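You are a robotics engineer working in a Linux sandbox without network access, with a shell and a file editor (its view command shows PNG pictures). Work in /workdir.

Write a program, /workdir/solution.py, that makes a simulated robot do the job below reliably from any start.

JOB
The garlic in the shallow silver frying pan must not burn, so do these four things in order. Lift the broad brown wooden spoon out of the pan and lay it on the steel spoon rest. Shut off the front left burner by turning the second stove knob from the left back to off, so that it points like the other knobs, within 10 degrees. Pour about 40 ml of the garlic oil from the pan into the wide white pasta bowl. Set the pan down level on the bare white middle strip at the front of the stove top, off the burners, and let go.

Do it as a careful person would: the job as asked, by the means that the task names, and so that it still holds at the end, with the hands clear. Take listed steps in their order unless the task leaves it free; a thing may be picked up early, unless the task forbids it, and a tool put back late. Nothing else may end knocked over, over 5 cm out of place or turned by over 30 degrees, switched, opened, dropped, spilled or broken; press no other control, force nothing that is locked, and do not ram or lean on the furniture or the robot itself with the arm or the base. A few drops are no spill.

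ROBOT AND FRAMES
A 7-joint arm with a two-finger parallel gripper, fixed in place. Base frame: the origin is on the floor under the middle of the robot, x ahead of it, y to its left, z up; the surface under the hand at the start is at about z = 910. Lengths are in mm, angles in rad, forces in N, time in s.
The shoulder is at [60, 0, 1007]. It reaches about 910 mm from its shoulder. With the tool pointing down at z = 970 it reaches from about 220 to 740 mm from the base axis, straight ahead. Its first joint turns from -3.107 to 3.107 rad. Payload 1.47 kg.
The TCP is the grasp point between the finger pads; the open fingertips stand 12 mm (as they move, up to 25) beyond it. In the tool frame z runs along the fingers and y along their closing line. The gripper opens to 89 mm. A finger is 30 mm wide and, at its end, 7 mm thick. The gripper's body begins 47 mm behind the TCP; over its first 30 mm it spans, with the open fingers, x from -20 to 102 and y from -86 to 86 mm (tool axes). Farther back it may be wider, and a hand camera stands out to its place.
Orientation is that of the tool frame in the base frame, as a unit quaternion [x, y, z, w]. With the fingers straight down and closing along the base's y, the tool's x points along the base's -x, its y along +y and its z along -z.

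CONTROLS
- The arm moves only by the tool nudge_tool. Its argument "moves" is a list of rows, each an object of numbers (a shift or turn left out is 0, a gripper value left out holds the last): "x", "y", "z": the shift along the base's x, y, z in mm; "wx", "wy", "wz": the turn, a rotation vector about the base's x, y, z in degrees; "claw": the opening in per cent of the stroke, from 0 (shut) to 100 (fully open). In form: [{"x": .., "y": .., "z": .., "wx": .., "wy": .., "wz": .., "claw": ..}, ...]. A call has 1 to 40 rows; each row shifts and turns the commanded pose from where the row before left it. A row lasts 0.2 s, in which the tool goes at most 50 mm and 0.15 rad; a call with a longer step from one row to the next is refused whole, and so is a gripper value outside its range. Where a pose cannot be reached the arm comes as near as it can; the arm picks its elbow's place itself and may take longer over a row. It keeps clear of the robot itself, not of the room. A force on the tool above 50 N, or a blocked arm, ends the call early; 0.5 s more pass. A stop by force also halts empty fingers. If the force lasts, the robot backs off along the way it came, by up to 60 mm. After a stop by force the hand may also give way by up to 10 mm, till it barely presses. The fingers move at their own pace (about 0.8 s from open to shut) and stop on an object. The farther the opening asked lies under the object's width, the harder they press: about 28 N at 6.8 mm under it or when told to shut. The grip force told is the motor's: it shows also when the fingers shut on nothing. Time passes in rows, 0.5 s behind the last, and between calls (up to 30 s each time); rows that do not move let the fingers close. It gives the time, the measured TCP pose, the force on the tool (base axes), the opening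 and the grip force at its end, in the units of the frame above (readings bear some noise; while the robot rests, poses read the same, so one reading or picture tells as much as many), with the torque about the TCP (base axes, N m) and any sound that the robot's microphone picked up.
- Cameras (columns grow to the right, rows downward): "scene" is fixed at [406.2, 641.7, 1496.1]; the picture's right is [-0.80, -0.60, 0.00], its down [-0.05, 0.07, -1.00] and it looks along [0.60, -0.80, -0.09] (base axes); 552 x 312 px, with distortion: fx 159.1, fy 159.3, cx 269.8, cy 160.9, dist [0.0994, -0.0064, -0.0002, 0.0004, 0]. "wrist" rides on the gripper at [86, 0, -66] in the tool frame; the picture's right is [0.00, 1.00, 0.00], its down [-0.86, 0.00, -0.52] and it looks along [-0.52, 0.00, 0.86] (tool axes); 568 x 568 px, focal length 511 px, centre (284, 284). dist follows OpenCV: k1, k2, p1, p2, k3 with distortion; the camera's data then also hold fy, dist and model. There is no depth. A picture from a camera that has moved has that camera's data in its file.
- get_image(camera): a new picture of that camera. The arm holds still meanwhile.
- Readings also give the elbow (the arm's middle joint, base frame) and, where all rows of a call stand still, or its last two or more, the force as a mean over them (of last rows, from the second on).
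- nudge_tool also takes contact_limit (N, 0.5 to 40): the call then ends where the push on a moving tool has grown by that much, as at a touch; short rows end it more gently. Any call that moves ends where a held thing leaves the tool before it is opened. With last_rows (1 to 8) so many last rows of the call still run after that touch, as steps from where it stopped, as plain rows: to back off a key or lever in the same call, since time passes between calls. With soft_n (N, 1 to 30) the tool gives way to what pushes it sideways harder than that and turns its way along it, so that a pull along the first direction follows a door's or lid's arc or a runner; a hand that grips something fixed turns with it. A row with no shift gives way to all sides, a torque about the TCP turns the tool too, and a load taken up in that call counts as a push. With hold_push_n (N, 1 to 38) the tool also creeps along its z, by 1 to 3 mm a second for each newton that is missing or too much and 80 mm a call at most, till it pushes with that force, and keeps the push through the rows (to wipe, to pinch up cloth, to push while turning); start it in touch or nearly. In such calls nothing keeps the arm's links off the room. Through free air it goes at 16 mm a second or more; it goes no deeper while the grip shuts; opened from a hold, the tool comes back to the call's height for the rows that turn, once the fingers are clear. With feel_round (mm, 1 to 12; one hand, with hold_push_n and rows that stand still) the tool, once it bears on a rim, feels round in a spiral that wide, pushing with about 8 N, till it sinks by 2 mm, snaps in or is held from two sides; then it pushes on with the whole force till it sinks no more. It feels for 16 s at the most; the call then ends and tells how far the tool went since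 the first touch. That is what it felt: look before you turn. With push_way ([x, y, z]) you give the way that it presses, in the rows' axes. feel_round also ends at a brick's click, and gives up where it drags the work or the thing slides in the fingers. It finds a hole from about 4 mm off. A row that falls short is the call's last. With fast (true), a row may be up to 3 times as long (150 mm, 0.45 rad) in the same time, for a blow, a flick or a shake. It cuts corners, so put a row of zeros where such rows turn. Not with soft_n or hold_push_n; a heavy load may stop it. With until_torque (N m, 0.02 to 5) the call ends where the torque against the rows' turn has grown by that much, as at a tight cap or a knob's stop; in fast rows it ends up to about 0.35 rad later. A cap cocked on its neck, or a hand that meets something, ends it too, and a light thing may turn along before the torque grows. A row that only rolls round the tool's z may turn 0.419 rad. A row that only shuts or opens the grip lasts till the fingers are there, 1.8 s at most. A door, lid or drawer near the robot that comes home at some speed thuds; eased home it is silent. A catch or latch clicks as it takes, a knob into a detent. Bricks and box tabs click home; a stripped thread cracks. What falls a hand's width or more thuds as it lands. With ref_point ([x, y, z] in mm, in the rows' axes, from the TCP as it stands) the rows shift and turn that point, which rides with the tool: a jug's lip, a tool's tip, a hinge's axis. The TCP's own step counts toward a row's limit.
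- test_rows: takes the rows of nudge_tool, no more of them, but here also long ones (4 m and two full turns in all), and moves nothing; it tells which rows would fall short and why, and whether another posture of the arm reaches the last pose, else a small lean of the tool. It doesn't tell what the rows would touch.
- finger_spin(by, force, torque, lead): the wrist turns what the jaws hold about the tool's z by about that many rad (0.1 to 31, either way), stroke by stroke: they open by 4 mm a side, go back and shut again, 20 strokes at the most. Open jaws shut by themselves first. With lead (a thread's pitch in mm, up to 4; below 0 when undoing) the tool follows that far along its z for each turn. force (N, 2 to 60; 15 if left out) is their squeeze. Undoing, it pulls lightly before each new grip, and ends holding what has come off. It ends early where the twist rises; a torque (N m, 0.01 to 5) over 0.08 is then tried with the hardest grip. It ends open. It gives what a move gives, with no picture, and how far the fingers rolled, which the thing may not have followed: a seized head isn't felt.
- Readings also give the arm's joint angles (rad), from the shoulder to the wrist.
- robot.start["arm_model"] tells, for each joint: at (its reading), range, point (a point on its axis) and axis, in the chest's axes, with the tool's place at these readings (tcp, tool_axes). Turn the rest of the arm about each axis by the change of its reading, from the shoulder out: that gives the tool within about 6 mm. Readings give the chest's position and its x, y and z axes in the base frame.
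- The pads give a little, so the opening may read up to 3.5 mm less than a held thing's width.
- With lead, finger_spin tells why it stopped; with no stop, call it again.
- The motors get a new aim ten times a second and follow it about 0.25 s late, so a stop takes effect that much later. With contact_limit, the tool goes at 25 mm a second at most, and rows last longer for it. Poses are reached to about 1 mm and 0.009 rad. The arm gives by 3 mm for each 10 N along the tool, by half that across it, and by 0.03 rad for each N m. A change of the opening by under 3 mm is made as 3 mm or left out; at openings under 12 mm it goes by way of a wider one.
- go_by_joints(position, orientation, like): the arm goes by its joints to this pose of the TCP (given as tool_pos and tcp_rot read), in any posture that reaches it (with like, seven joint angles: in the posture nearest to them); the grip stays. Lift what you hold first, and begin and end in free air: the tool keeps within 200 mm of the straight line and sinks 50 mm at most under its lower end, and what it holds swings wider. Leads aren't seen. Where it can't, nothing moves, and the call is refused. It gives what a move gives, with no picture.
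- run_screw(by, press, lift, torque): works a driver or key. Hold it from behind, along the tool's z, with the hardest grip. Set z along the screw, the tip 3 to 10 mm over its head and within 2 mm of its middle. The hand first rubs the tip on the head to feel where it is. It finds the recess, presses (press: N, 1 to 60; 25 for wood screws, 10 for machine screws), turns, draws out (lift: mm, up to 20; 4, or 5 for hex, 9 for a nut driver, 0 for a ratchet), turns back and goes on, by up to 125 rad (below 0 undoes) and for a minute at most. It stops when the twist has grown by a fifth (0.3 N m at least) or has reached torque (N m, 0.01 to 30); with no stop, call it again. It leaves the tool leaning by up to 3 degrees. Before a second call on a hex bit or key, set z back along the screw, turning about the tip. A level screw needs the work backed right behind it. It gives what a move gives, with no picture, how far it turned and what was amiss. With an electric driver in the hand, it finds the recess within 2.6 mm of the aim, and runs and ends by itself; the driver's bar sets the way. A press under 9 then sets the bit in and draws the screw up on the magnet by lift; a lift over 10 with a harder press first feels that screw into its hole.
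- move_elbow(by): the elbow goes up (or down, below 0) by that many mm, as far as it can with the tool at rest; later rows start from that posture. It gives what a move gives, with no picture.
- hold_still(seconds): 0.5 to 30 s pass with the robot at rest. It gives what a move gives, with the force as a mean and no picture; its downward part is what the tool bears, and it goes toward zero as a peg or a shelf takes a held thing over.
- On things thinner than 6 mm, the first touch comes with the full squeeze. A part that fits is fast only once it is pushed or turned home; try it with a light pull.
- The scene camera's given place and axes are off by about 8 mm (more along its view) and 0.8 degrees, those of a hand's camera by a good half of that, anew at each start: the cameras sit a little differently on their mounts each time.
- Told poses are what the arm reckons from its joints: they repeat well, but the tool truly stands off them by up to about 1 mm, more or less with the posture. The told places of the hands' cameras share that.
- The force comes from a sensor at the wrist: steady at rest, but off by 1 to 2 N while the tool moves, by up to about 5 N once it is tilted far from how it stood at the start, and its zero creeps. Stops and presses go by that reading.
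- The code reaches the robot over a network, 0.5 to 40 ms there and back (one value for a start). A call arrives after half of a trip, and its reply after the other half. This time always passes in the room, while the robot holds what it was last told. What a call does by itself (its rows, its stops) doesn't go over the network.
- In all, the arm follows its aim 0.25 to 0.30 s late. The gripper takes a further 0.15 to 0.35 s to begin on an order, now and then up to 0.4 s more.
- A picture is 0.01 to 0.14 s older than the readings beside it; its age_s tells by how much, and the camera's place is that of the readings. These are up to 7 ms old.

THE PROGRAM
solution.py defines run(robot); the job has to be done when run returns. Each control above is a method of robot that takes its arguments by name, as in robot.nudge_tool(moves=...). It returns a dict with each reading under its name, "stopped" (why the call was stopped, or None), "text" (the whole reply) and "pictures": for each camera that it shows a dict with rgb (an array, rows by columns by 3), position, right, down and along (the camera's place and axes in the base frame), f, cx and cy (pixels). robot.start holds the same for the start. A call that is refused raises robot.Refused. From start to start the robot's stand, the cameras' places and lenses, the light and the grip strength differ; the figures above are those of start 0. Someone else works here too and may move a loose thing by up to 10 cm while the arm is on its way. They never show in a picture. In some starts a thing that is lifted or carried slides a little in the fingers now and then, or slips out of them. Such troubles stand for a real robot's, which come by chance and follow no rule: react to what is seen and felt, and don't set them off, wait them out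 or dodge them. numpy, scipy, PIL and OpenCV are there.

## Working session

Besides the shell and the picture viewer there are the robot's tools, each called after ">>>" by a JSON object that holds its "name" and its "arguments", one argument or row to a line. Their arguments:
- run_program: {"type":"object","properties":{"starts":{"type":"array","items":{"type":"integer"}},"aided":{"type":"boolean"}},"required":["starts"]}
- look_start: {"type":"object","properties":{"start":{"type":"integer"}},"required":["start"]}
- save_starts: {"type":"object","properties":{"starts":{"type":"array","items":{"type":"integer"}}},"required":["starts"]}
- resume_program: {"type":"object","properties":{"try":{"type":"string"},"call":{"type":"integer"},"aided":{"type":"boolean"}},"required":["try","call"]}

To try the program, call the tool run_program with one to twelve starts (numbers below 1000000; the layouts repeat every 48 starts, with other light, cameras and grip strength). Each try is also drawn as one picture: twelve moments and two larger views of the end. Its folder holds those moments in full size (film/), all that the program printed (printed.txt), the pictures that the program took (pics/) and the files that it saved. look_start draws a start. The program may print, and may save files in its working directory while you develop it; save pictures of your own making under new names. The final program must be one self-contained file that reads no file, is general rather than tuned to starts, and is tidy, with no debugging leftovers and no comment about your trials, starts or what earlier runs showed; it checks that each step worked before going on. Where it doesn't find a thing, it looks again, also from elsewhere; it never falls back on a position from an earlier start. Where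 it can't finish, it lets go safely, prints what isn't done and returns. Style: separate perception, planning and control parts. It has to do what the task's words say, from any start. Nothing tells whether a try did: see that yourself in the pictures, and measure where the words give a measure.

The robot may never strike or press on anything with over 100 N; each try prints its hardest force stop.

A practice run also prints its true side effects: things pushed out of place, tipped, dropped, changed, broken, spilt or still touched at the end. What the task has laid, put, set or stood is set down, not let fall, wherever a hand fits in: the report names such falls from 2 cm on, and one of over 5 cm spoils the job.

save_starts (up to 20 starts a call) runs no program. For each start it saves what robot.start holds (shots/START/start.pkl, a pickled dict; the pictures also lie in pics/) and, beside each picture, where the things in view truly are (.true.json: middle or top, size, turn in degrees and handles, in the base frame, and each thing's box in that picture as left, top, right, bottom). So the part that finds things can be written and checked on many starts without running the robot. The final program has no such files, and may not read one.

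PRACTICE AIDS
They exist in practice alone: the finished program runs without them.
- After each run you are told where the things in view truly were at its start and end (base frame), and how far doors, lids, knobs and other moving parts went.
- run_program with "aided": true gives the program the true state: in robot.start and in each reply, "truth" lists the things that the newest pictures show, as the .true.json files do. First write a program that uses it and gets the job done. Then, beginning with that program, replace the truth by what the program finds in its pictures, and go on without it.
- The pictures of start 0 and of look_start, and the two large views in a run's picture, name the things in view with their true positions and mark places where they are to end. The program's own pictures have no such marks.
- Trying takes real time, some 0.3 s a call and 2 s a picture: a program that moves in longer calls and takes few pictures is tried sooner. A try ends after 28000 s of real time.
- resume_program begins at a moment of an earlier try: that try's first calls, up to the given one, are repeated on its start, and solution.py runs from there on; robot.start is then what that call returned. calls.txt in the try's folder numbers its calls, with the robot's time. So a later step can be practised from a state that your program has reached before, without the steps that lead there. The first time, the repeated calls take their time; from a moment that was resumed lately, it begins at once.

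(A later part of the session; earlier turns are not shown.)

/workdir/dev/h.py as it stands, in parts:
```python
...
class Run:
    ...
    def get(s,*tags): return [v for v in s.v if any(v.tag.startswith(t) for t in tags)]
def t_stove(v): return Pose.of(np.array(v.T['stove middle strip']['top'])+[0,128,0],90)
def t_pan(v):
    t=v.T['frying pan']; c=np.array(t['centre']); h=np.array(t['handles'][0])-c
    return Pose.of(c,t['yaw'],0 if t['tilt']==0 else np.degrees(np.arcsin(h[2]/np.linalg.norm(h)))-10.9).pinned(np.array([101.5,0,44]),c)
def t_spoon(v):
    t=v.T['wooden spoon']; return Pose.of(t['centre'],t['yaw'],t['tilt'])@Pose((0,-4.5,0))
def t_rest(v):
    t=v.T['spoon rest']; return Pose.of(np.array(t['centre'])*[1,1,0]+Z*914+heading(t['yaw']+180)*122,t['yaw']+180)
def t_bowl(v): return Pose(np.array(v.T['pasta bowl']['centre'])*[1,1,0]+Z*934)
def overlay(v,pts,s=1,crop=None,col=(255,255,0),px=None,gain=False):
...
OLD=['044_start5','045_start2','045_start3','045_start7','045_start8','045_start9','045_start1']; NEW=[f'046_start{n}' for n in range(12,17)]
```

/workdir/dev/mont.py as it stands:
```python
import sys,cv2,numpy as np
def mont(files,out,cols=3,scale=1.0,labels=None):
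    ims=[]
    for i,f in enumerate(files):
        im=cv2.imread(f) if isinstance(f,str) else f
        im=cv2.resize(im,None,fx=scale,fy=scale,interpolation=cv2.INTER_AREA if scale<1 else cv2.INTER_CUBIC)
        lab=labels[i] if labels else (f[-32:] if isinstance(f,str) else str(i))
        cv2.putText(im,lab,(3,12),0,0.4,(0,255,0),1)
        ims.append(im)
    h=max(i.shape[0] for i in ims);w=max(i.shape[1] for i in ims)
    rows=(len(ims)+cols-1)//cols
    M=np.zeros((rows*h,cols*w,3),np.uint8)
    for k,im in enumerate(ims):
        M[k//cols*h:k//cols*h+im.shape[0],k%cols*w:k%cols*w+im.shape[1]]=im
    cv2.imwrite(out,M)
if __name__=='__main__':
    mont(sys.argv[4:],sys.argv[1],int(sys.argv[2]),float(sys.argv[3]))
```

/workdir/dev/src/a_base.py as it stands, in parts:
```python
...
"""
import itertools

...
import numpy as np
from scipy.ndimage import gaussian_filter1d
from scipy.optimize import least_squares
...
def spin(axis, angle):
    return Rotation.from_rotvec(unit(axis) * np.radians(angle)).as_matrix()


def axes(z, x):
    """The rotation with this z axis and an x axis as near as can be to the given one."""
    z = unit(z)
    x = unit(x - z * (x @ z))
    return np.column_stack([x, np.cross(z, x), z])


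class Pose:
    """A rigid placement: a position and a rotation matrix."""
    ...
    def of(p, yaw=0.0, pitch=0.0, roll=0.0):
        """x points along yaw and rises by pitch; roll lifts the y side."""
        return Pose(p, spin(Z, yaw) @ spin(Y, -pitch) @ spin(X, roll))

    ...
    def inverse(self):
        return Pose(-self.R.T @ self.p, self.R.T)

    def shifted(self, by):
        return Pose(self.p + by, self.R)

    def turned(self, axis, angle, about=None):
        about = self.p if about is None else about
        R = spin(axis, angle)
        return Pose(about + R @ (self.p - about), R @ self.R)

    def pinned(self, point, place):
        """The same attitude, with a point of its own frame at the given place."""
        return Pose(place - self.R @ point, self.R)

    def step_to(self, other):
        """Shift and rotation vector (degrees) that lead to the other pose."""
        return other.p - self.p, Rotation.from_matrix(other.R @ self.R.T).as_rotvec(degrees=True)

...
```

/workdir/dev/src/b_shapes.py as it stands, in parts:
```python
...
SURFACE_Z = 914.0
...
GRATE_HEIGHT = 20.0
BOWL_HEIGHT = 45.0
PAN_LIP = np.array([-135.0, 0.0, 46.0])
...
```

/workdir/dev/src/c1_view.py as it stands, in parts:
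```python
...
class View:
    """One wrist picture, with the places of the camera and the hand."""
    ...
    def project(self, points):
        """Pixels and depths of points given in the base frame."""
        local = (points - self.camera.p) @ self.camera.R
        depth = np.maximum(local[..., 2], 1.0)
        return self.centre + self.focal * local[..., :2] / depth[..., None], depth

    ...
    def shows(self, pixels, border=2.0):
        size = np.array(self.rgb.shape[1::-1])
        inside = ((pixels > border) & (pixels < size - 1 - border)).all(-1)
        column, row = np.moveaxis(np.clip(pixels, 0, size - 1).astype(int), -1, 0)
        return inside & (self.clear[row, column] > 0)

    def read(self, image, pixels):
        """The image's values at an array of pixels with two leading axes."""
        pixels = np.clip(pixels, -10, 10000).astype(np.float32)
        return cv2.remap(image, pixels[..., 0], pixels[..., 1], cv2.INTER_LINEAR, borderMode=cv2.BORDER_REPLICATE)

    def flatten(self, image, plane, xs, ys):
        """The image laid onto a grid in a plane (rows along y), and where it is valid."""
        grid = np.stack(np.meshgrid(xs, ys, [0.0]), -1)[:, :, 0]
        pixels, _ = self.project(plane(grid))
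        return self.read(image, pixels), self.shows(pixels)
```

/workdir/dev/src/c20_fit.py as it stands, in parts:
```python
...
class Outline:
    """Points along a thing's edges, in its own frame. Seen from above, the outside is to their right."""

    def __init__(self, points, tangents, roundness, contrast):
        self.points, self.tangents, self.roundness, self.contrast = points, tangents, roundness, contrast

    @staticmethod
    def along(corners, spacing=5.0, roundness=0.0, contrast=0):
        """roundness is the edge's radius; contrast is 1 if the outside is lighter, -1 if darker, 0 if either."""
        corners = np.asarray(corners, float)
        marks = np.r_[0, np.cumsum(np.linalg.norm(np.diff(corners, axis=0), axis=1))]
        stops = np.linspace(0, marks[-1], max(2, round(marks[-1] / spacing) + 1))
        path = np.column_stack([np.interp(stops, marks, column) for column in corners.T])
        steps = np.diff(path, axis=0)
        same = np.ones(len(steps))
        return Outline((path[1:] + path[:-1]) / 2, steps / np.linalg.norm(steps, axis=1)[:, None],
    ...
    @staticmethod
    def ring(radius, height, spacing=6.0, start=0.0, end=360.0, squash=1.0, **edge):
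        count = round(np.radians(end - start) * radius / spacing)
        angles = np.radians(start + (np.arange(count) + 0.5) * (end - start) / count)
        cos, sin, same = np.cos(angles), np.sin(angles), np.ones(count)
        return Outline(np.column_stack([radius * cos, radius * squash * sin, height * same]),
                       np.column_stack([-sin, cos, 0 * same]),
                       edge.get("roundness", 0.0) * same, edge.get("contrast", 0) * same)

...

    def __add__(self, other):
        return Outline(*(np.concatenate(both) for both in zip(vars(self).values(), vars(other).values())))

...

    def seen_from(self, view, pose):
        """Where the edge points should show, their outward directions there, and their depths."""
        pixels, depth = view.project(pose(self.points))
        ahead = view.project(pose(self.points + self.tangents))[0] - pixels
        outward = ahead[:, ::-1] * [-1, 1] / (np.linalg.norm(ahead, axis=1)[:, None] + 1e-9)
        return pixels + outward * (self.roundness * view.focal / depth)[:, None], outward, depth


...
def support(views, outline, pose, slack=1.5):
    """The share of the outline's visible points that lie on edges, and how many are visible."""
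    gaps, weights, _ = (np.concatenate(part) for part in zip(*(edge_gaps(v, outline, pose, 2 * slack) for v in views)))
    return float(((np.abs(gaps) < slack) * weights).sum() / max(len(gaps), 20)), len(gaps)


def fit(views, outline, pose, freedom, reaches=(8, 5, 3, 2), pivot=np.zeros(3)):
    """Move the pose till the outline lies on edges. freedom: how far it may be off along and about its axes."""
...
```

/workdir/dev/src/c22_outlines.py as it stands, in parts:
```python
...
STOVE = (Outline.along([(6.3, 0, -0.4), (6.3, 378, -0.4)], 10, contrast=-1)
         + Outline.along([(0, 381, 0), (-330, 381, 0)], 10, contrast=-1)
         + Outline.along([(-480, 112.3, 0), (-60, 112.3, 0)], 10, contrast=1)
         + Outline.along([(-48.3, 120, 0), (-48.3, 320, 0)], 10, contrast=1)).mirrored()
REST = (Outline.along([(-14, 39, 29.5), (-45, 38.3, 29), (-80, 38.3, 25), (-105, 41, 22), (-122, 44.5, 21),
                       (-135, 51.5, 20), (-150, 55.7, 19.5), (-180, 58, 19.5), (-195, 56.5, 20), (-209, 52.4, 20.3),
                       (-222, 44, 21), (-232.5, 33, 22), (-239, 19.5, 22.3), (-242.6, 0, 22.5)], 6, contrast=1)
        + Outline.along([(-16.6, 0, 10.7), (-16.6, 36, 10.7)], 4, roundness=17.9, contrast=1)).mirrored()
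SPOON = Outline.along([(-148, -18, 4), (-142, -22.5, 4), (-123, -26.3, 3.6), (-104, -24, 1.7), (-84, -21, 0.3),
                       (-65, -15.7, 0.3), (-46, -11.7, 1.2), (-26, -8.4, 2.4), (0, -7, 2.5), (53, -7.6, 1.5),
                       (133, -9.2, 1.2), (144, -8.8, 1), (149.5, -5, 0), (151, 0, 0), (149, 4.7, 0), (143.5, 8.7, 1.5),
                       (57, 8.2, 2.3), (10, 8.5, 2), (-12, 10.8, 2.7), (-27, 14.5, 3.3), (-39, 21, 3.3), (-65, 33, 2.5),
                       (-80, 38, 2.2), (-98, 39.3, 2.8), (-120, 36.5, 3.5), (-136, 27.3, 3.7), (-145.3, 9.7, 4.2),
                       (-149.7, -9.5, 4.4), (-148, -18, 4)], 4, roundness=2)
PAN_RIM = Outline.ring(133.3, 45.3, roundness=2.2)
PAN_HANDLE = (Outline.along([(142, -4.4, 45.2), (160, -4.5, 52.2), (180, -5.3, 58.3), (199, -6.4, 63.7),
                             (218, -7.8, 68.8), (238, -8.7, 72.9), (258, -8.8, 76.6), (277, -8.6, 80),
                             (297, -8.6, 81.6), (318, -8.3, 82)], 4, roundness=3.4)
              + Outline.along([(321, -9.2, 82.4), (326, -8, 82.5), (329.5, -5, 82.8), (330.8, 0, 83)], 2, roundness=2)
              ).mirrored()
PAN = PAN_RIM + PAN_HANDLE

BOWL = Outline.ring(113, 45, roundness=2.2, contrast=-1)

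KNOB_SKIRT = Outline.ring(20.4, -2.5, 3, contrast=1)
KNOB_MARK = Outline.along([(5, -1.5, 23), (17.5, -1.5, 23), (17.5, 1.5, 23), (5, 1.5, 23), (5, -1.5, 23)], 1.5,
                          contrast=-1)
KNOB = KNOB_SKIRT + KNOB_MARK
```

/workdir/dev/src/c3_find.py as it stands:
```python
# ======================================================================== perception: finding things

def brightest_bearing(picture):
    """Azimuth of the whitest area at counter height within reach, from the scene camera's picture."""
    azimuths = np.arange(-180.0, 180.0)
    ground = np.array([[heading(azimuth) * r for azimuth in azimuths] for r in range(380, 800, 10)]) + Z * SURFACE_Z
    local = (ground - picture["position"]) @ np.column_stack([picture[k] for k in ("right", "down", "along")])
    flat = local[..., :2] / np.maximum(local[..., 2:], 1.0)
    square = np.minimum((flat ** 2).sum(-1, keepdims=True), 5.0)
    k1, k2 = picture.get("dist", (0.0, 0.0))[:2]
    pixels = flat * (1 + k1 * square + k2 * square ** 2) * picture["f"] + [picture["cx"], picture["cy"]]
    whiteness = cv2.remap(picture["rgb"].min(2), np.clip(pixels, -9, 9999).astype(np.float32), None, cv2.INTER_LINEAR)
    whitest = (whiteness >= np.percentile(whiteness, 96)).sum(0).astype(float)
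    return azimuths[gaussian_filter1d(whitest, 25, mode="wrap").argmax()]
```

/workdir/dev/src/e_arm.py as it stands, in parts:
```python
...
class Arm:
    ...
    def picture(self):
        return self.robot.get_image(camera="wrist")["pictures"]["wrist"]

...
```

View /tmp/m.png

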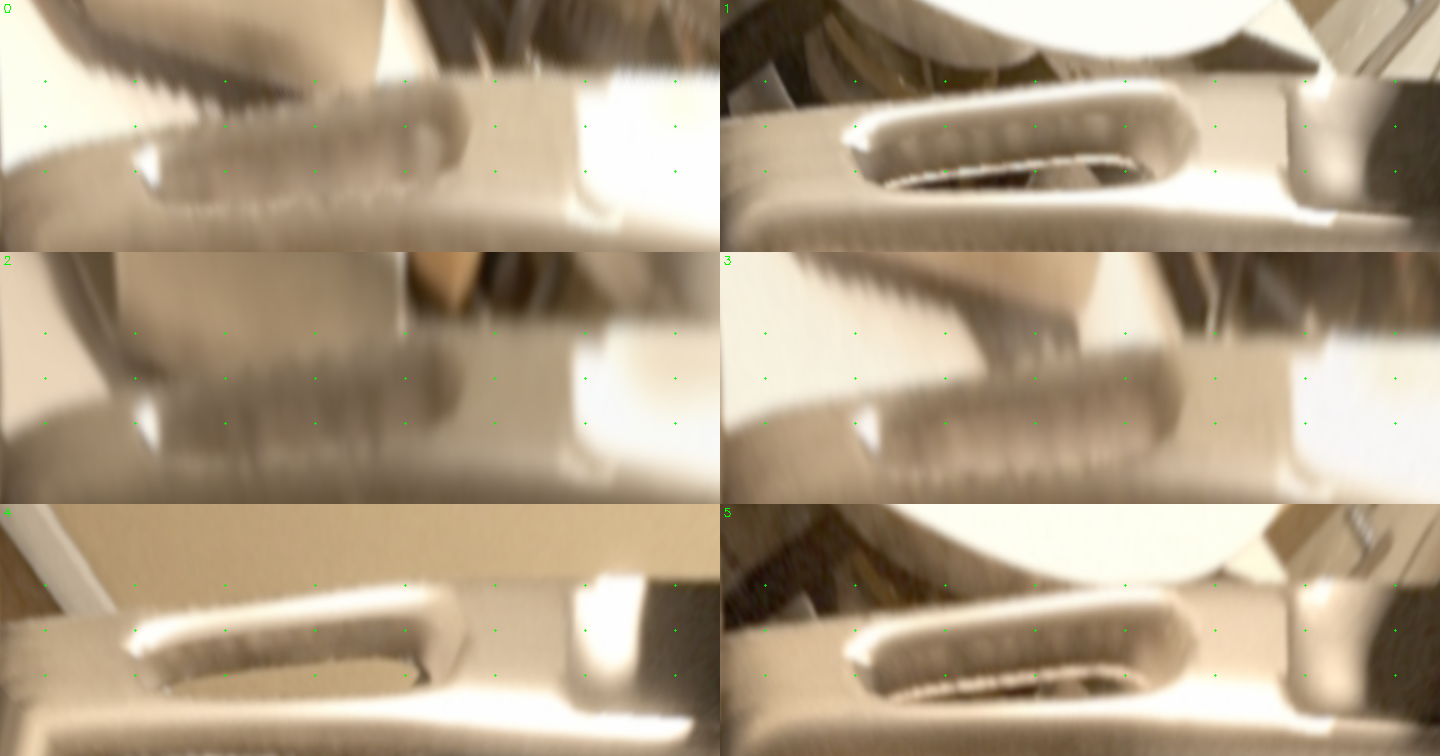

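```bash
cd /workdir/dev; python3 - <<'E'
s=open('src/c22_outlines.py').read()
s=s.replace('''PAN = PAN_RIM + PAN_HANDLE
''','''PAN = PAN_RIM + PAN_HANDLE
PAN_FROM_THE_SIDE = (
    Outline.along([(138, -4.1, 43.4), (162, -5.2, 52.7), (185, -6.2, 60.5), (208.6, -7, 65.7), (240, -8.4, 72.9)],
                  2, roundness=3.5)
    + Outline.along([(230, 8.8, 70.4), (195, 6.4, 61.5), (172, 4.6, 54.4), (161, 3.6, 50.6), (143, 4.2, 44)],
                    2, roundness=3.5)
    + Outline.along([(197.1, -5, 66.8), (197.1, 7, 66.8)], 1)
    + Outline.ring(133.3, 45.5, 1.5, -14, 28, roundness=2.2)
    + Outline.along([(117.7, 62.4, 44.9), (109.1, 76, 44.1), (99.1, 88.6, 43.5), (87.7, 99.9, 42.9)], 2, roundness=2.2))
''')
open('src/c22_outlines.py','w').write(s)
s=open('src/c1_view.py').read()
s=s.rstrip('\n')+'''

    def painted(self, shares):
        """This view with a map of shares, 0 to 1, in place of its picture."""
        twin = copy.copy(self)
        twin.smooth = np.dstack([20 + 200 * shares] * 3).astype(np.float32)
        return twin

    @functools.cached_property
    def tint(self):
        """Against the picture's own white, in logarithms: red over green, green over blue, and lightness."""
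        shade = np.log(self.smooth + 14)
        samples = shade[::4, ::4][self.smooth[::4, ::4].max(2) < 250]
        whites = samples[samples[:, 1] >= np.percentile(samples[:, 1], 80)]
        red, green, blue = np.moveaxis(shade - np.median(whites, axis=0), 2, 0)
        return red - green, green - blue, green

    @functools.cached_property
    def wood(self):
        redness, yellowness, light = self.tint
        margins = yellowness - 0.17 + 0.19 * light, redness - yellowness + 0.27, (light + 1.8) / 3
        return np.clip(0.5 + np.minimum.reduce(margins) / 0.16, 0, 1)

    @functools.cached_property
    def oil(self):
        redness, yellowness, _ = self.tint
        return np.clip(0.5 + np.minimum(yellowness - 0.4, yellowness - redness - 0.3) / 0.16, 0, 1)

    @functools.cached_property
    def edges(self):
        """Blurred edge directions: two channels that ignore which side is lighter, two that point to it."""
        grey = np.log(self.smooth.mean(2) + 30)
        across, down = (cv2.Sobel(grey, cv2.CV_32F, *order) / 8 for order in ((1, 0), (0, 1)))
        steepness = np.hypot(across, down) + 1e-6
        across, down = across / steepness, down / steepness
        weight = np.tanh((steepness / 0.05) ** 2) * (self.clear > 0)
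        field = np.dstack([across ** 2 - down ** 2, 2 * across * down, across, down]) * weight[..., None]
        field = cv2.GaussianBlur(field, (0, 0), 3.5)
        field[[0, -1]] = field[:, [0, -1]] = 0
        return field


'''
open('src/c1_view.py','w').write(s)
s=open('src/a_base.py').read()
s=s.replace('import itertools','import copy\nimport functools\nimport itertools').replace('import gaussian_filter1d','import gaussian_filter1d, label, maximum_filter')
open('src/a_base.py','w').write(s)
s=open('src/c20_fit.py').read()
a=s.index('    @staticmethod\n    def band'); b=s.index('    def __add__')
s=s[:a]+s[b:]
s=s.replace('''    def ring(radius, height, spacing=6.0, start=0.0, end=360.0, squash=1.0, **edge):''','''    def ring(radius, height, spacing=6.0, start=0.0, end=360.0, roundness=0.0, contrast=0):''')
s=s.replace('radius * squash * sin','radius * sin').replace('''                       np.column_stack([-sin, cos, 0 * same]),
                       edge.get("roundness", 0.0) * same, edge.get("contrast", 0) * same)''','''                       np.column_stack([-sin, cos, 0 * same]), roundness * same, contrast * same)''')
s=s.replace('''    def seen_from''','''    def thinned(self, count):
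        return Outline(*(part[::max(1, len(part) // count)] for part in vars(self).values()))

    def seen_from''')
s=s.rstrip('\n')+'''


def coverage(views, outline, pose, shifts):
    """For each shift of the pose: how much edge lies under the outline."""
    points = pose(outline.points)
    total = np.zeros(len(shifts))
    for view in views:
        pixels, outward, _ = outline.seen_from(view, pose)
        moved = view.project(points + shifts[:, None])[0] + (pixels - view.project(points)[0])
        x, y = outward.T
        either = outline.contrast == 0
        wanted = np.column_stack([(x * x - y * y) * either, 2 * x * y * either, outward * outline.contrast[:, None]])
        total += np.einsum("snc,nc->s", view.read(view.edges, moved), wanted)
    return total


def search(views, outline, guess, radius, step=8.0, turns=(0.0,), pivot=np.zeros(3)):
    """The guess, shifted in its own xy plane and turned about its z, where the outline covers the most edge."""
    offsets = np.arange(-radius, radius + 0.1, step)
    shifts = np.stack(np.meshgrid(offsets, offsets, [0.0]), -1).reshape(-1, 3) @ guess.R.T
    poses = [guess.turned(guess.R[:, 2], turn, guess(pivot)) for turn in turns]
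    scores = np.array([coverage(views, outline.thinned(50), pose, shifts) for pose in poses])
    turn, shift = np.unravel_index(scores.argmax(), scores.shape)
    return poses[turn].shifted(shifts[shift])


'''
open('src/c20_fit.py','w').write(s)
s=open('src/c3_find.py').read()
s=s[:s.index('return azimuths[')]+'''return azimuths[gaussian_filter1d(whitest, 25, mode="wrap").argmax()]


def confirmed(views, outline, pose, least):
    """The pose if enough of the outline lies on edges there, else None."""
    share, count = support(views, outline, pose)
    LOG.append((share, count))
    return pose if share >= least and count >= len(outline.points) / 2 else None


def find_oil(views, height):
    """The middle of the largest patch of oil at this height, or None."""
    xs = np.arange(-950.0, 951.0, 10.0)
    flat = [view.flatten(view.oil, Pose(Z * height), xs, xs) for view in views]
    shares = sum(oil * valid for oil, valid in flat) / np.maximum(sum(valid for _, valid in flat), 1)
    shares = cv2.GaussianBlur(shares, (0, 0), 5)
    row, column = np.unravel_index(shares.argmax(), shares.shape)
    return np.array([xs[column], xs[row], height]) if shares.max() > 0.3 else None


def find_stove(views):
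    """The stove's frame: origin in the middle of the top's front edge, x out of the front, y to the user's right."""
    oil = find_oil(views, SURFACE_Z + GRATE_HEIGHT)
    if oil is None:
        return None
    facing_the_robot = Pose.of((0, 0, 0), np.degrees(np.arctan2(-oil[1], -oil[0])))
    stove = facing_the_robot.pinned(PAN_BURNER, oil)
    stove = search(views, STOVE, stove, 120, 12, np.arange(-80, 81, 3), PAN_BURNER)
    return confirmed(views, STOVE, fit(views, STOVE, stove, (20, 20, 0, 0, 0, 4), (20, 12, 8, 5, 3)), 0.15)


def find_rest(views, stove):
    middle = np.array([-120.0, 0.0, 0.0])
    rest = search(views, REST, stove.pinned(middle, stove([-390, 0, 0])), 135, 9, np.arange(-42, 43, 6), middle)
    return confirmed(views, REST, fit(views, REST, rest, (10, 10, 0, 0, 0, 6), (12, 8, 5, 3, 2), middle), 0.3)


def find_bowl(views, guess):
    bowl = search(views, BOWL, guess, 126, 6)
    return confirmed(views, BOWL, fit(views, BOWL, bowl, (10, 10, 0, 0, 0, 0)), 0.3)


def find_pan(views, height):
    """The pan that stands at this height: origin in the middle of its bottom, x along the handle."""
    oil = find_oil(views, height)
    if oil is None:
        return None
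    pan = fit(views, PAN_RIM, search(views, PAN_RIM, Pose(oil), 70, 5), (10, 10, 0, 0, 0, 0))
    bare = [view.without(view.wood > 0.5) for view in views]
    pan = search(bare, PAN_HANDLE, pan, 0, turns=np.arange(0, 360, 1.5))
    return confirmed(bare, PAN, fit(bare, PAN, pan, (5, 5, 2, 0, 0, 3)), 0.3)


def wooden_points(views, stove):
    """The largest cluster of places over the stove that look wooden in every view that shows them."""
    grid = np.mgrid[-600:130:6, -400:401:6, 2:150:6]
    cells = np.indices(grid.shape[1:]).reshape(3, -1).T
    points = stove(grid.reshape(3, -1).T)
    votes = np.zeros(len(points), int)
    for view in views:
        pixels, _ = view.project(points)
        shown = view.shows(pixels)
        column, row = pixels[shown].round().astype(int).T
        votes[shown] = np.where(view.wood[row, column] > 0.5, votes[shown] + 1, -1)
        cells, points, votes = (part[votes >= 0] for part in (cells, points, votes))
    sure = votes >= min(3, len(views))
    filled = np.zeros(grid.shape[1:], bool)
    filled[tuple(cells[sure].T)] = True
    clusters = label(maximum_filter(filled, 7))[0][tuple(cells[sure].T)]
    return points[sure][clusters == np.bincount(clusters, minlength=1).argmax()]


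def find_spoon(views, stove):
    """The spoon: origin in its middle, x towards the handle's end, z out of the side that lies up."""
    points = wooden_points(views, stove)
    if len(points) < 40:
        return None
    middle = points.mean(0)
    along = np.linalg.svd(points - middle, full_matrices=False)[2][0]
    along *= np.sign((((points - middle) @ along) ** 3).sum())
    ends = np.percentile((points - middle) @ along, (0.3, 99.7))
    level = Pose.of(middle, Pose(R=axes(Z, along)).yaw, np.degrees(np.arcsin(along[2])))
    wooden = [view.painted(view.wood) for view in views]
    guesses = [level @ Pose.of((at, 0, 0), roll=roll) for at in ends + (150, -150) for roll in (0, 180)]
    fits = [fit(wooden, SPOON, guess, (20, 10, 10, 8, 6, 6), (24, 14, 8, 5, 3)) for guess in guesses]
    spoon = max(fits, key=lambda pose: support(wooden, SPOON, pose, 2.0)[0])
    return confirmed(views, SPOON, fit(views, SPOON, spoon, (2, 2, 2, 3, 1, 1), (3, 2, 2)), 0.3)


def knob_frame(stove, place, angle=0.0):
    """A knob's frame: z along its axis, x towards its mark, which is so far anticlockwise from straight up."""
    out = stove.R[:, 0]
    return Pose(place, axes(out, spin(out, angle) @ Z))


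def knob_angle(knob):
    return np.degrees(np.arctan2(-knob.R[2, 1], knob.R[2, 0]))


def find_knobs(views, stove):
    """The places of the knobs on the front panel, from left to right, if the panel's left end is in view."""
    if not any(view.shows(view.project(stove([0, -365, PANEL_Z]))[0]) for view in views):
        return []
    ys, zs = np.arange(-370.0, 100.0, 3.0), PANEL_Z + np.arange(-30.0, 31.0, 3.0)
    shifts = np.stack(np.meshgrid([0.0], ys, zs), -1)[:, 0] @ stove.R.T
    scores = coverage(views, KNOB_SKIRT, knob_frame(stove, stove.p), shifts.reshape(-1, 3)).reshape(len(ys), -1)
    peaks = (scores == maximum_filter(scores, 21)) & (scores > 0.55 * scores.max())
    LOG.append(np.sort(scores[scores == maximum_filter(scores, 21)])[::-1][:5])
    return list(stove.p + shifts[peaks])


def find_knob(views, stove, place):
    knob = search(views, KNOB_SKIRT, knob_frame(stove, place), 21, 3)
    knob = fit(views, KNOB_SKIRT, knob, (6, 6, 2, 0, 0, 0))
    reach = np.stack(np.meshgrid(np.arange(7.0, 16.0), np.arange(-2.0, 2.1, 0.5), [23.0]), -1)[:, :, 0]

    def lightness(pose):
        return sum(view.read(view.smooth, view.project(pose(reach))[0]).mean() for view in views)

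    knob = max((knob @ Pose.of((0, 0, 0), turn) for turn in range(0, 360, 4)), key=lightness)
    return confirmed(views, KNOB, fit(views, KNOB, knob, (4, 4, 3, 0, 0, 8), (8, 5, 3, 2)), 0.4)


LOG = []
'''
open('src/c3_find.py','w').write(s)
s=open('src/c1_view.py').read()
s=s.replace('''    @functools.cached_property
    def tint''','''    def without(self, mask):
        """This view with the masked pixels, and those next to them, left out."""
        twin = copy.copy(self)
        twin.clear = self.clear & ~cv2.dilate(255 * mask.astype(np.uint8), np.ones((7, 7), np.uint8))
        vars(twin).pop("edges", None)
        return twin

    @functools.cached_property
    def tint''')
open('src/c1_view.py','w').write(s)
s=open('src/b_shapes.py').read()
s=s.replace('BOWL_HEIGHT','PAN_BURNER = np.array([-165.0, -219.0, GRATE_HEIGHT])\nBOWL_BURNER = PAN_BURNER * [1, -1, 1]\nPANEL_Z = -76.0\nBOWL_HEIGHT')
open('src/b_shapes.py','w').write(s)
E
cat > t20.py <<'E'
from h import *
def err(p,t):
    if p is None: return 'None %s'%(LOG[-1:],)
    s,r=t.step_to(p); return '%s %s %.2f/%d'%(s@t.R,r@t.R,*LOG[-1])
def tm(f,*a):
    t=time.process_time(); r=f(*a); T.append('%.1f'%(time.process_time()-t)); return r
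for n in (sys.argv[1:] or NEW+OLD[:6]):
    R=Run(n); T=[]; S=R.get('scan','survey'); v=S[-1]; st=t_stove(v)
    raw=[View(w.picture,w.tool,89,Pose()) for w in S[:2]]
    s0=tm(find_stove,raw); print(n,'stove0',err(s0,st),end=' ')
    s1=confirmed(S,STOVE,fit(S,STOVE,s0 or st,(10,10,2,0,0,2),(12,8,5,3,2)),0.2); print('stove',err(s1,st))
    print('  rest',err(tm(find_rest,S[2:],s1),t_rest(v)),' pan',err(tm(find_pan,S[2:],934),t_pan(v)),' spoon',err(tm(find_spoon,S[2:],s1),t_spoon(v)))
    V=R.get('pan0','pan1')+[w for w in R.v if w.tag=='bowl']
    print('  pan2',err(tm(find_pan,V,934),t_pan(V[0])),' bowl',err(tm(find_bowl,V,Pose(s1(BOWL_BURNER))),t_bowl(v)),' bowl0',err(tm(find_bowl,R.get('bowl0'),Pose(s1(BOWL_BURNER))),t_bowl(v)))
    K=tm(find_knobs,R.get('knobs'),s1); print('  knobs',[st.inverse()(k)[1:].round().tolist() for k in K],LOG[-1],end=' ')
    k=tm(find_knob,R.get('knob1'),s1,K[1] if len(K)>1 else st([0,-204,-76])); print(err(k,knob_frame(st,st([0,-204,-76]),90)),round(knob_angle(k),1),end=' ')
    k=tm(find_knob,R.get('knob3'),s1,k.p); print(k and round(knob_angle(k),1),'%.2f'%LOG[-1][0],*T)
E
python3 t20.py
```

```text
046_start12 stove0 [ 7.8 -4.7  0. ] [ 0.   0.  -0.4] 0.47/280 stove [ 1.7 -1.8 -1.4] [0.  0.  0.1] 0.60/867
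  rest [ 1.3 -2.4 -1.4] [0.  0.  0.4] 0.70/325  pan [-1.3 -1.2 -1.3] [0. 0. 0.] 0.86/656  spoon [-1.1 -1.8 -0.6] [-2.8  0.5  0.2] 0.76/589
  pan2 [-1.3 -3.  -0.9] [0.  0.  0.7] 0.81/566  bowl [ 0.1 -0.7 -1.4] [0. 0. 0.] 0.80/125  bowl0 [-4.3 -1.8 -1.4] [0. 0. 0.] 0.47/118
  knobs [] (0.4691748321056366, 118) [ 0.5  0.5 -0.3] [ 0.  -0.1 -3. ] 0.73/64 87.0 -135.6 0.60 0.3 0.3 0.3 0.5 0.2 0.0 0.0 0.0 0.0 0.0
046_start13 stove0 [-2.1 -7.4  0. ] [ 0.  0. -0.] 0.43/306 stove [ 0.6 -2.9 -0.3] [ 0.  0. -0.] 0.55/907
  rest None [(0.2487383931875229, 355)]  pan [0.3 0.7 2.3] [ 0.   0.  -0.3] 0.89/657  spoon [ 1.1 -0.2  1.6] [-1.8  0.3 -0.2] 0.77/577
  pan2 [-1.4  2.1  0.3] [ 0.   0.  -0.7] 0.76/555  bowl [-1.3  0.1 -0.3] [0. 0. 0.] 0.96/135  bowl0 [-8.1 -3.2 -0.3] [0. 0. 0.] 0.73/118
  knobs [[-304.0, -73.0], [-205.0, -70.0], [-40.0, -106.0], [-4.0, -73.0]] [17.9 16.2 15.7 14.3  4.5] [ 0.1 -1.9  0.2] [-0.  0. -3.] 0.64/64 87.0 -140.3 0.68 0.3 0.3 0.3 0.4 0.2 0.0 0.0 0.0 0.0 0.0
046_start14 stove0 [ 2.9 -3.4  0. ] [0.  0.  0.1] 0.69/307 stove [-0.2 -0.3 -1.4] [ 0.   0.  -0.2] 0.66/893
  rest [-0.7  0.5 -1.4] [0.  0.  0.2] 0.64/320  pan [-0.1  2.2  0.2] [ 0.   0.  -0.4] 0.86/646  spoon [-0.4  0.3  0.5] [-0.4  0.4 -0.2] 0.76/579
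  pan2 [-0.2  2.   0.7] [ 0.   0.  -0.4] 0.81/548  bowl [-1.8 -2.1 -1.4] [0. 0. 0.] 0.73/133  bowl0 [-13.1  -3.6  -1.4] [0. 0. 0.] 0.56/118
  knobs [[-304.0, -74.0], [-205.0, -71.0], [-37.0, -107.0], [-4.0, -74.0]] [17.8 17.7 15.2 14.1  4.2] [ 0.2 -1.5 -1. ] [-0.   0.2 -2.4] 0.69/64 87.6 -140.9 0.57 0.2 0.3 0.3 0.4 0.2 0.0 0.0 0.0 0.0 0.0
046_start15 stove0 [-34.   -9.5   0. ] [ 0.   0.  -1.5] 0.27/303 stove [-37.3  -1.2  -1.6] [ 0.   0.  -0.9] 0.35/912
  rest None [(0.2311166226863861, 363)]  pan [ 2.   1.  -1.6] [ 0.   0.  -0.7] 0.83/659  spoon [ 0.9 -0.5 -2.3] [-2.6  0.3 -0.5] 0.80/583
  pan2 [ 2.8  0.8 -0.5] [ 0.   0.  -0.4] 0.79/560  bowl [-3.3  1.3 -1.6] [0. 0. 0.] 0.57/136  bowl0 [-9.8 -1.4 -1.6] [0. 0. 0.] 0.65/118
  knobs [[-308.0, -105.0], [-197.0, -93.0], [25.0, -96.0]] [15.9 14.7 14.2  6.1  4.4] [  0.    9.8 -41. ] [-0.   0.9 -4.3] 0.78/64 85.7 3.9 0.51 0.2 0.3 0.3 0.4 0.2 0.0 0.0 0.0 0.0 0.0
046_start16 stove0 [4.7 2.4 0. ] [ 0.   0.  -0.2] 0.63/314 stove [ 0.6  1.2 -0.6] [ 0.  0. -0.] 0.67/901
  rest None [(0.22724786400794983, 350)]  pan [0.9 0.9 0.3] [ 0.   0.  -0.1] 0.85/669  spoon [1.  0.1 0.6] [-2.8  0.3 -0. ] 0.71/602
  pan2 [0.9 1.2 0.2] [ 0.   0.  -0.1] 0.85/550  bowl [-2.4 -1.8 -0.6] [0. 0. 0.] 0.72/142  bowl0 [-6.4 -2.4 -0.6] [0. 0. 0.] 0.80/118
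  knobs [[-303.0, -74.0], [-204.0, -71.0], [-3.0, -74.0]] [18.  17.1 15.   4.7  4.3] [ 0.  -0.2  0.1] [-0.   0.  -1.5] 0.72/64 88.5 -135.6 0.54 0.2 0.3 0.3 0.4 0.2 0.0 0.0 0.0 0.0 0.0
044_start5 stove0 [ 5.6 -1.7  0. ] [ 0.   0.  -0.2] 0.55/324 stove [-0.3 -1.  -0.5] [ 0.   0.  -0.2] 0.57/939
  rest [-1.   0.2 -0.5] [0.  0.  0.1] 0.62/354  pan [-0.9  2.5  1. ] [ 0.   0.  -0.5] 0.88/681  spoon [-0.6  0.8  1.1] [-2.9  0.7 -0.2] 0.79/591
  pan2 [-0.4  2.6  0.2] [ 0.   0.  -0.6] 0.85/494  bowl [-0.9 -0.7 -0.5] [0. 0. 0.] 0.78/98  bowl0 [-8.5 -4.4 -0.5] [0. 0. 0.] 0.56/118
  knobs [] (0.5623685717582703, 118) [-0.8 -1.3 -0.4] [-0.   0.2 -4.4] 0.73/64 85.6 -141.6 0.66 0.2 0.3 0.3 0.4 0.2 0.0 0.0 0.0 0.0 0.0
045_start2 stove0 [5.3 0.5 0. ] [0.  0.  0.2] 0.62/305 stove [ 0.1 -1.5  0.3] [0.  0.  0.6] 0.60/898
  rest [14.4 -1.7  0.3] [0.  0.  2.6] 0.31/376  pan [-4.3 -2.   1. ] [0.  0.  0.3] 0.76/670  spoon [-0.2 -1.7  0.8] [-2.8  0.4  0.3] 0.77/577
  pan2 [-3.  -1.5  1.4] [0.  0.  0.4] 0.89/541  bowl [ 2.4 -5.1  0.3] [0. 0. 0.] 0.72/117  bowl0 [ 3.  -0.   0.3] [0. 0. 0.] 0.52/118
  knobs [] (0.522415041923523, 118) [-1.9  1.  -0.4] [ 0.  -0.6 -0.3] 0.80/64 89.7 -135.1 0.56 0.3 0.3 0.3 0.4 0.2 0.0 0.0 0.0 0.0 0.0
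045_start3 stove0 [-0.5 -0.5  0. ] [ 0.   0.  -0.1] 0.75/312 stove [-0.4  0.8 -0.4] [ 0.   0.  -0.1] 0.71/908
  rest [-0.4  1.3 -0.4] [0.  0.  0.3] 0.66/358  pan [ 0.1  2.  -0. ] [ 0.   0.  -0.3] 0.87/685  spoon [0.7 0.6 0.3] [-0.8  0.3 -0.1] 0.73/583
  pan2 [-0.2  1.8 -0.3] [ 0.   0.  -0.3] 0.88/547  bowl [-1.3 -0.7 -0.4] [0. 0. 0.] 0.90/108  bowl0 [-4.  -3.4 -0.4] [0. 0. 0.] 0.77/118
  knobs [] (0.7710863351821899, 118) [-0.  -0.5 -0.7] [-0.   0.1 -1.9] 0.70/64 88.1 -135.1 0.55 0.3 0.3 0.3 0.4 0.2 0.0 0.0 0.0 0.0 0.0
045_start7 stove0 [ -4.8 -10.8   0. ] [ 0.   0.  -1.5] 0.44/229 stove [ 0.3 -1.8 -0.8] [ 0.  0. -0.] 0.63/803
  rest [-0.2 -1.5 -0.8] [0.  0.  0.3] 0.63/353  pan [-1.6  0.2 -0.4] [ 0.   0.  -0.2] 0.87/621  spoon [-0.7 -0.4  0.1] [-1.9  0.6 -0.1] 0.78/581
  pan2 [-1.4  0.   0.1] [0. 0. 0.] 0.83/515  bowl [ 1.  -0.6 -0.8] [0. 0. 0.] 0.85/108  bowl0 [-4.3 -2.7 -0.8] [0. 0. 0.] 0.69/118
  knobs [] (0.6864705085754395, 118) [-0.3 -0.4 -0.4] [-0.   0.  -2.5] 0.75/64 87.5 -135.3 0.61 0.2 0.3 0.3 0.4 0.2 0.0 0.0 0.0 0.0 0.0
045_start8 stove0 [5.  9.4 0. ] [ 0.   0.  -0.4] 0.62/359 stove [ 0.2 11.1 -0.7] [ 0.   0.  -0.2] 0.59/926
  rest [ 0.3  1.5 -0.7] [ 0.  0. -0.] 0.74/358  pan [ 1.   2.  -0.1] [ 0.   0.  -0.4] 0.92/707  spoon [ 1.1  0.9 -0.3] [-3.3  0.6 -0.1] 0.83/627
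  pan2 [ 1.4  2.5 -0.6] [ 0.   0.  -0.5] 0.89/545  bowl [-1.9 -0.1 -0.7] [0. 0. 0.] 0.94/107  bowl0 [-6.4 -1.8 -0.7] [0. 0. 0.] 0.81/118
  knobs [[-305.0, -80.0], [-203.0, -77.0], [-2.0, -74.0]] [19.6 16.2 15.3  9.5  6.9] [-2.4 -0.4 -0.8] [-0.   0.2 -2. ] 0.72/64 88.0 -135.7 0.56 0.2 0.3 0.3 0.4 0.2 0.0 0.0 0.0 0.0 0.0
045_start9 stove0 [0.5 0.2 0. ] [ 0.   0.  -0.2] 0.74/387 stove [ 1.7 -0.4 -1.2] [ 0.  0. -0.] 0.69/982
  rest [ 1.7  0.1 -1.2] [0.  0.  0.1] 0.68/357  pan [ 0.6 -0.3 -0.2] [ 0.   0.  -0.3] 0.89/683  spoon [ 0.1 -1.5 -0.6] [-1.9  0.3 -0. ] 0.73/587
  pan2 [ 0.4 -0.1 -0.6] [ 0.   0.  -0.3] 0.86/543  bowl [-0.1  0.2 -1.2] [0. 0. 0.] 0.91/106  bowl0 [-5.5 -2.4 -1.2] [0. 0. 0.] 0.64/118
  knobs [] (0.6441133618354797, 118) [-0.7  0.7 -0.3] [-0.   0.  -2.1] 0.75/64 87.9 -134.7 0.52 0.3 0.3 0.3 0.4 0.2 0.0 0.0 0.0 0.0 0.0
```

```bash
cd /workdir/dev; cat > t21.py <<'E'
from h import *
ims=[]
for n in ('046_start13','046_start16','045_start2'):
    R=Run(n); S=R.get('survey'); st=t_stove(S[-1]); middle=np.array([-120.0,0,0])
    r=search(S, REST, st.pinned(middle, st([-390, 0, 0])), 135, 9, np.arange(-42, 43, 6), middle); t=t_rest(S[-1])
    print(t.step_to(r),[coverage(S,REST.thinned(50),p,np.zeros((1,3))) for p in (r,t)])
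    for v in S[1:3]: ims.append(overlay(v,[],px=[(REST.seen_from(v,r)[0],(0,0,255)),(REST.seen_from(v,t)[0],(0,255,0))],s=2)[:760])
mont(ims,'/tmp/m.png',3,0.55)
E
python3 t21.py
```

```text
(array([-0.1,  3. ,  0. ]), array([0., 0., 1.])) [array([38.9]), array([35.2])]
(array([-0.1,  3. ,  0. ]), array([0., 0., 1.])) [array([37.6]), array([37.1])]
(array([-3.7, 20.4,  0. ]), array([0., 0., 7.])) [array([41.1]), array([27.9])]
```

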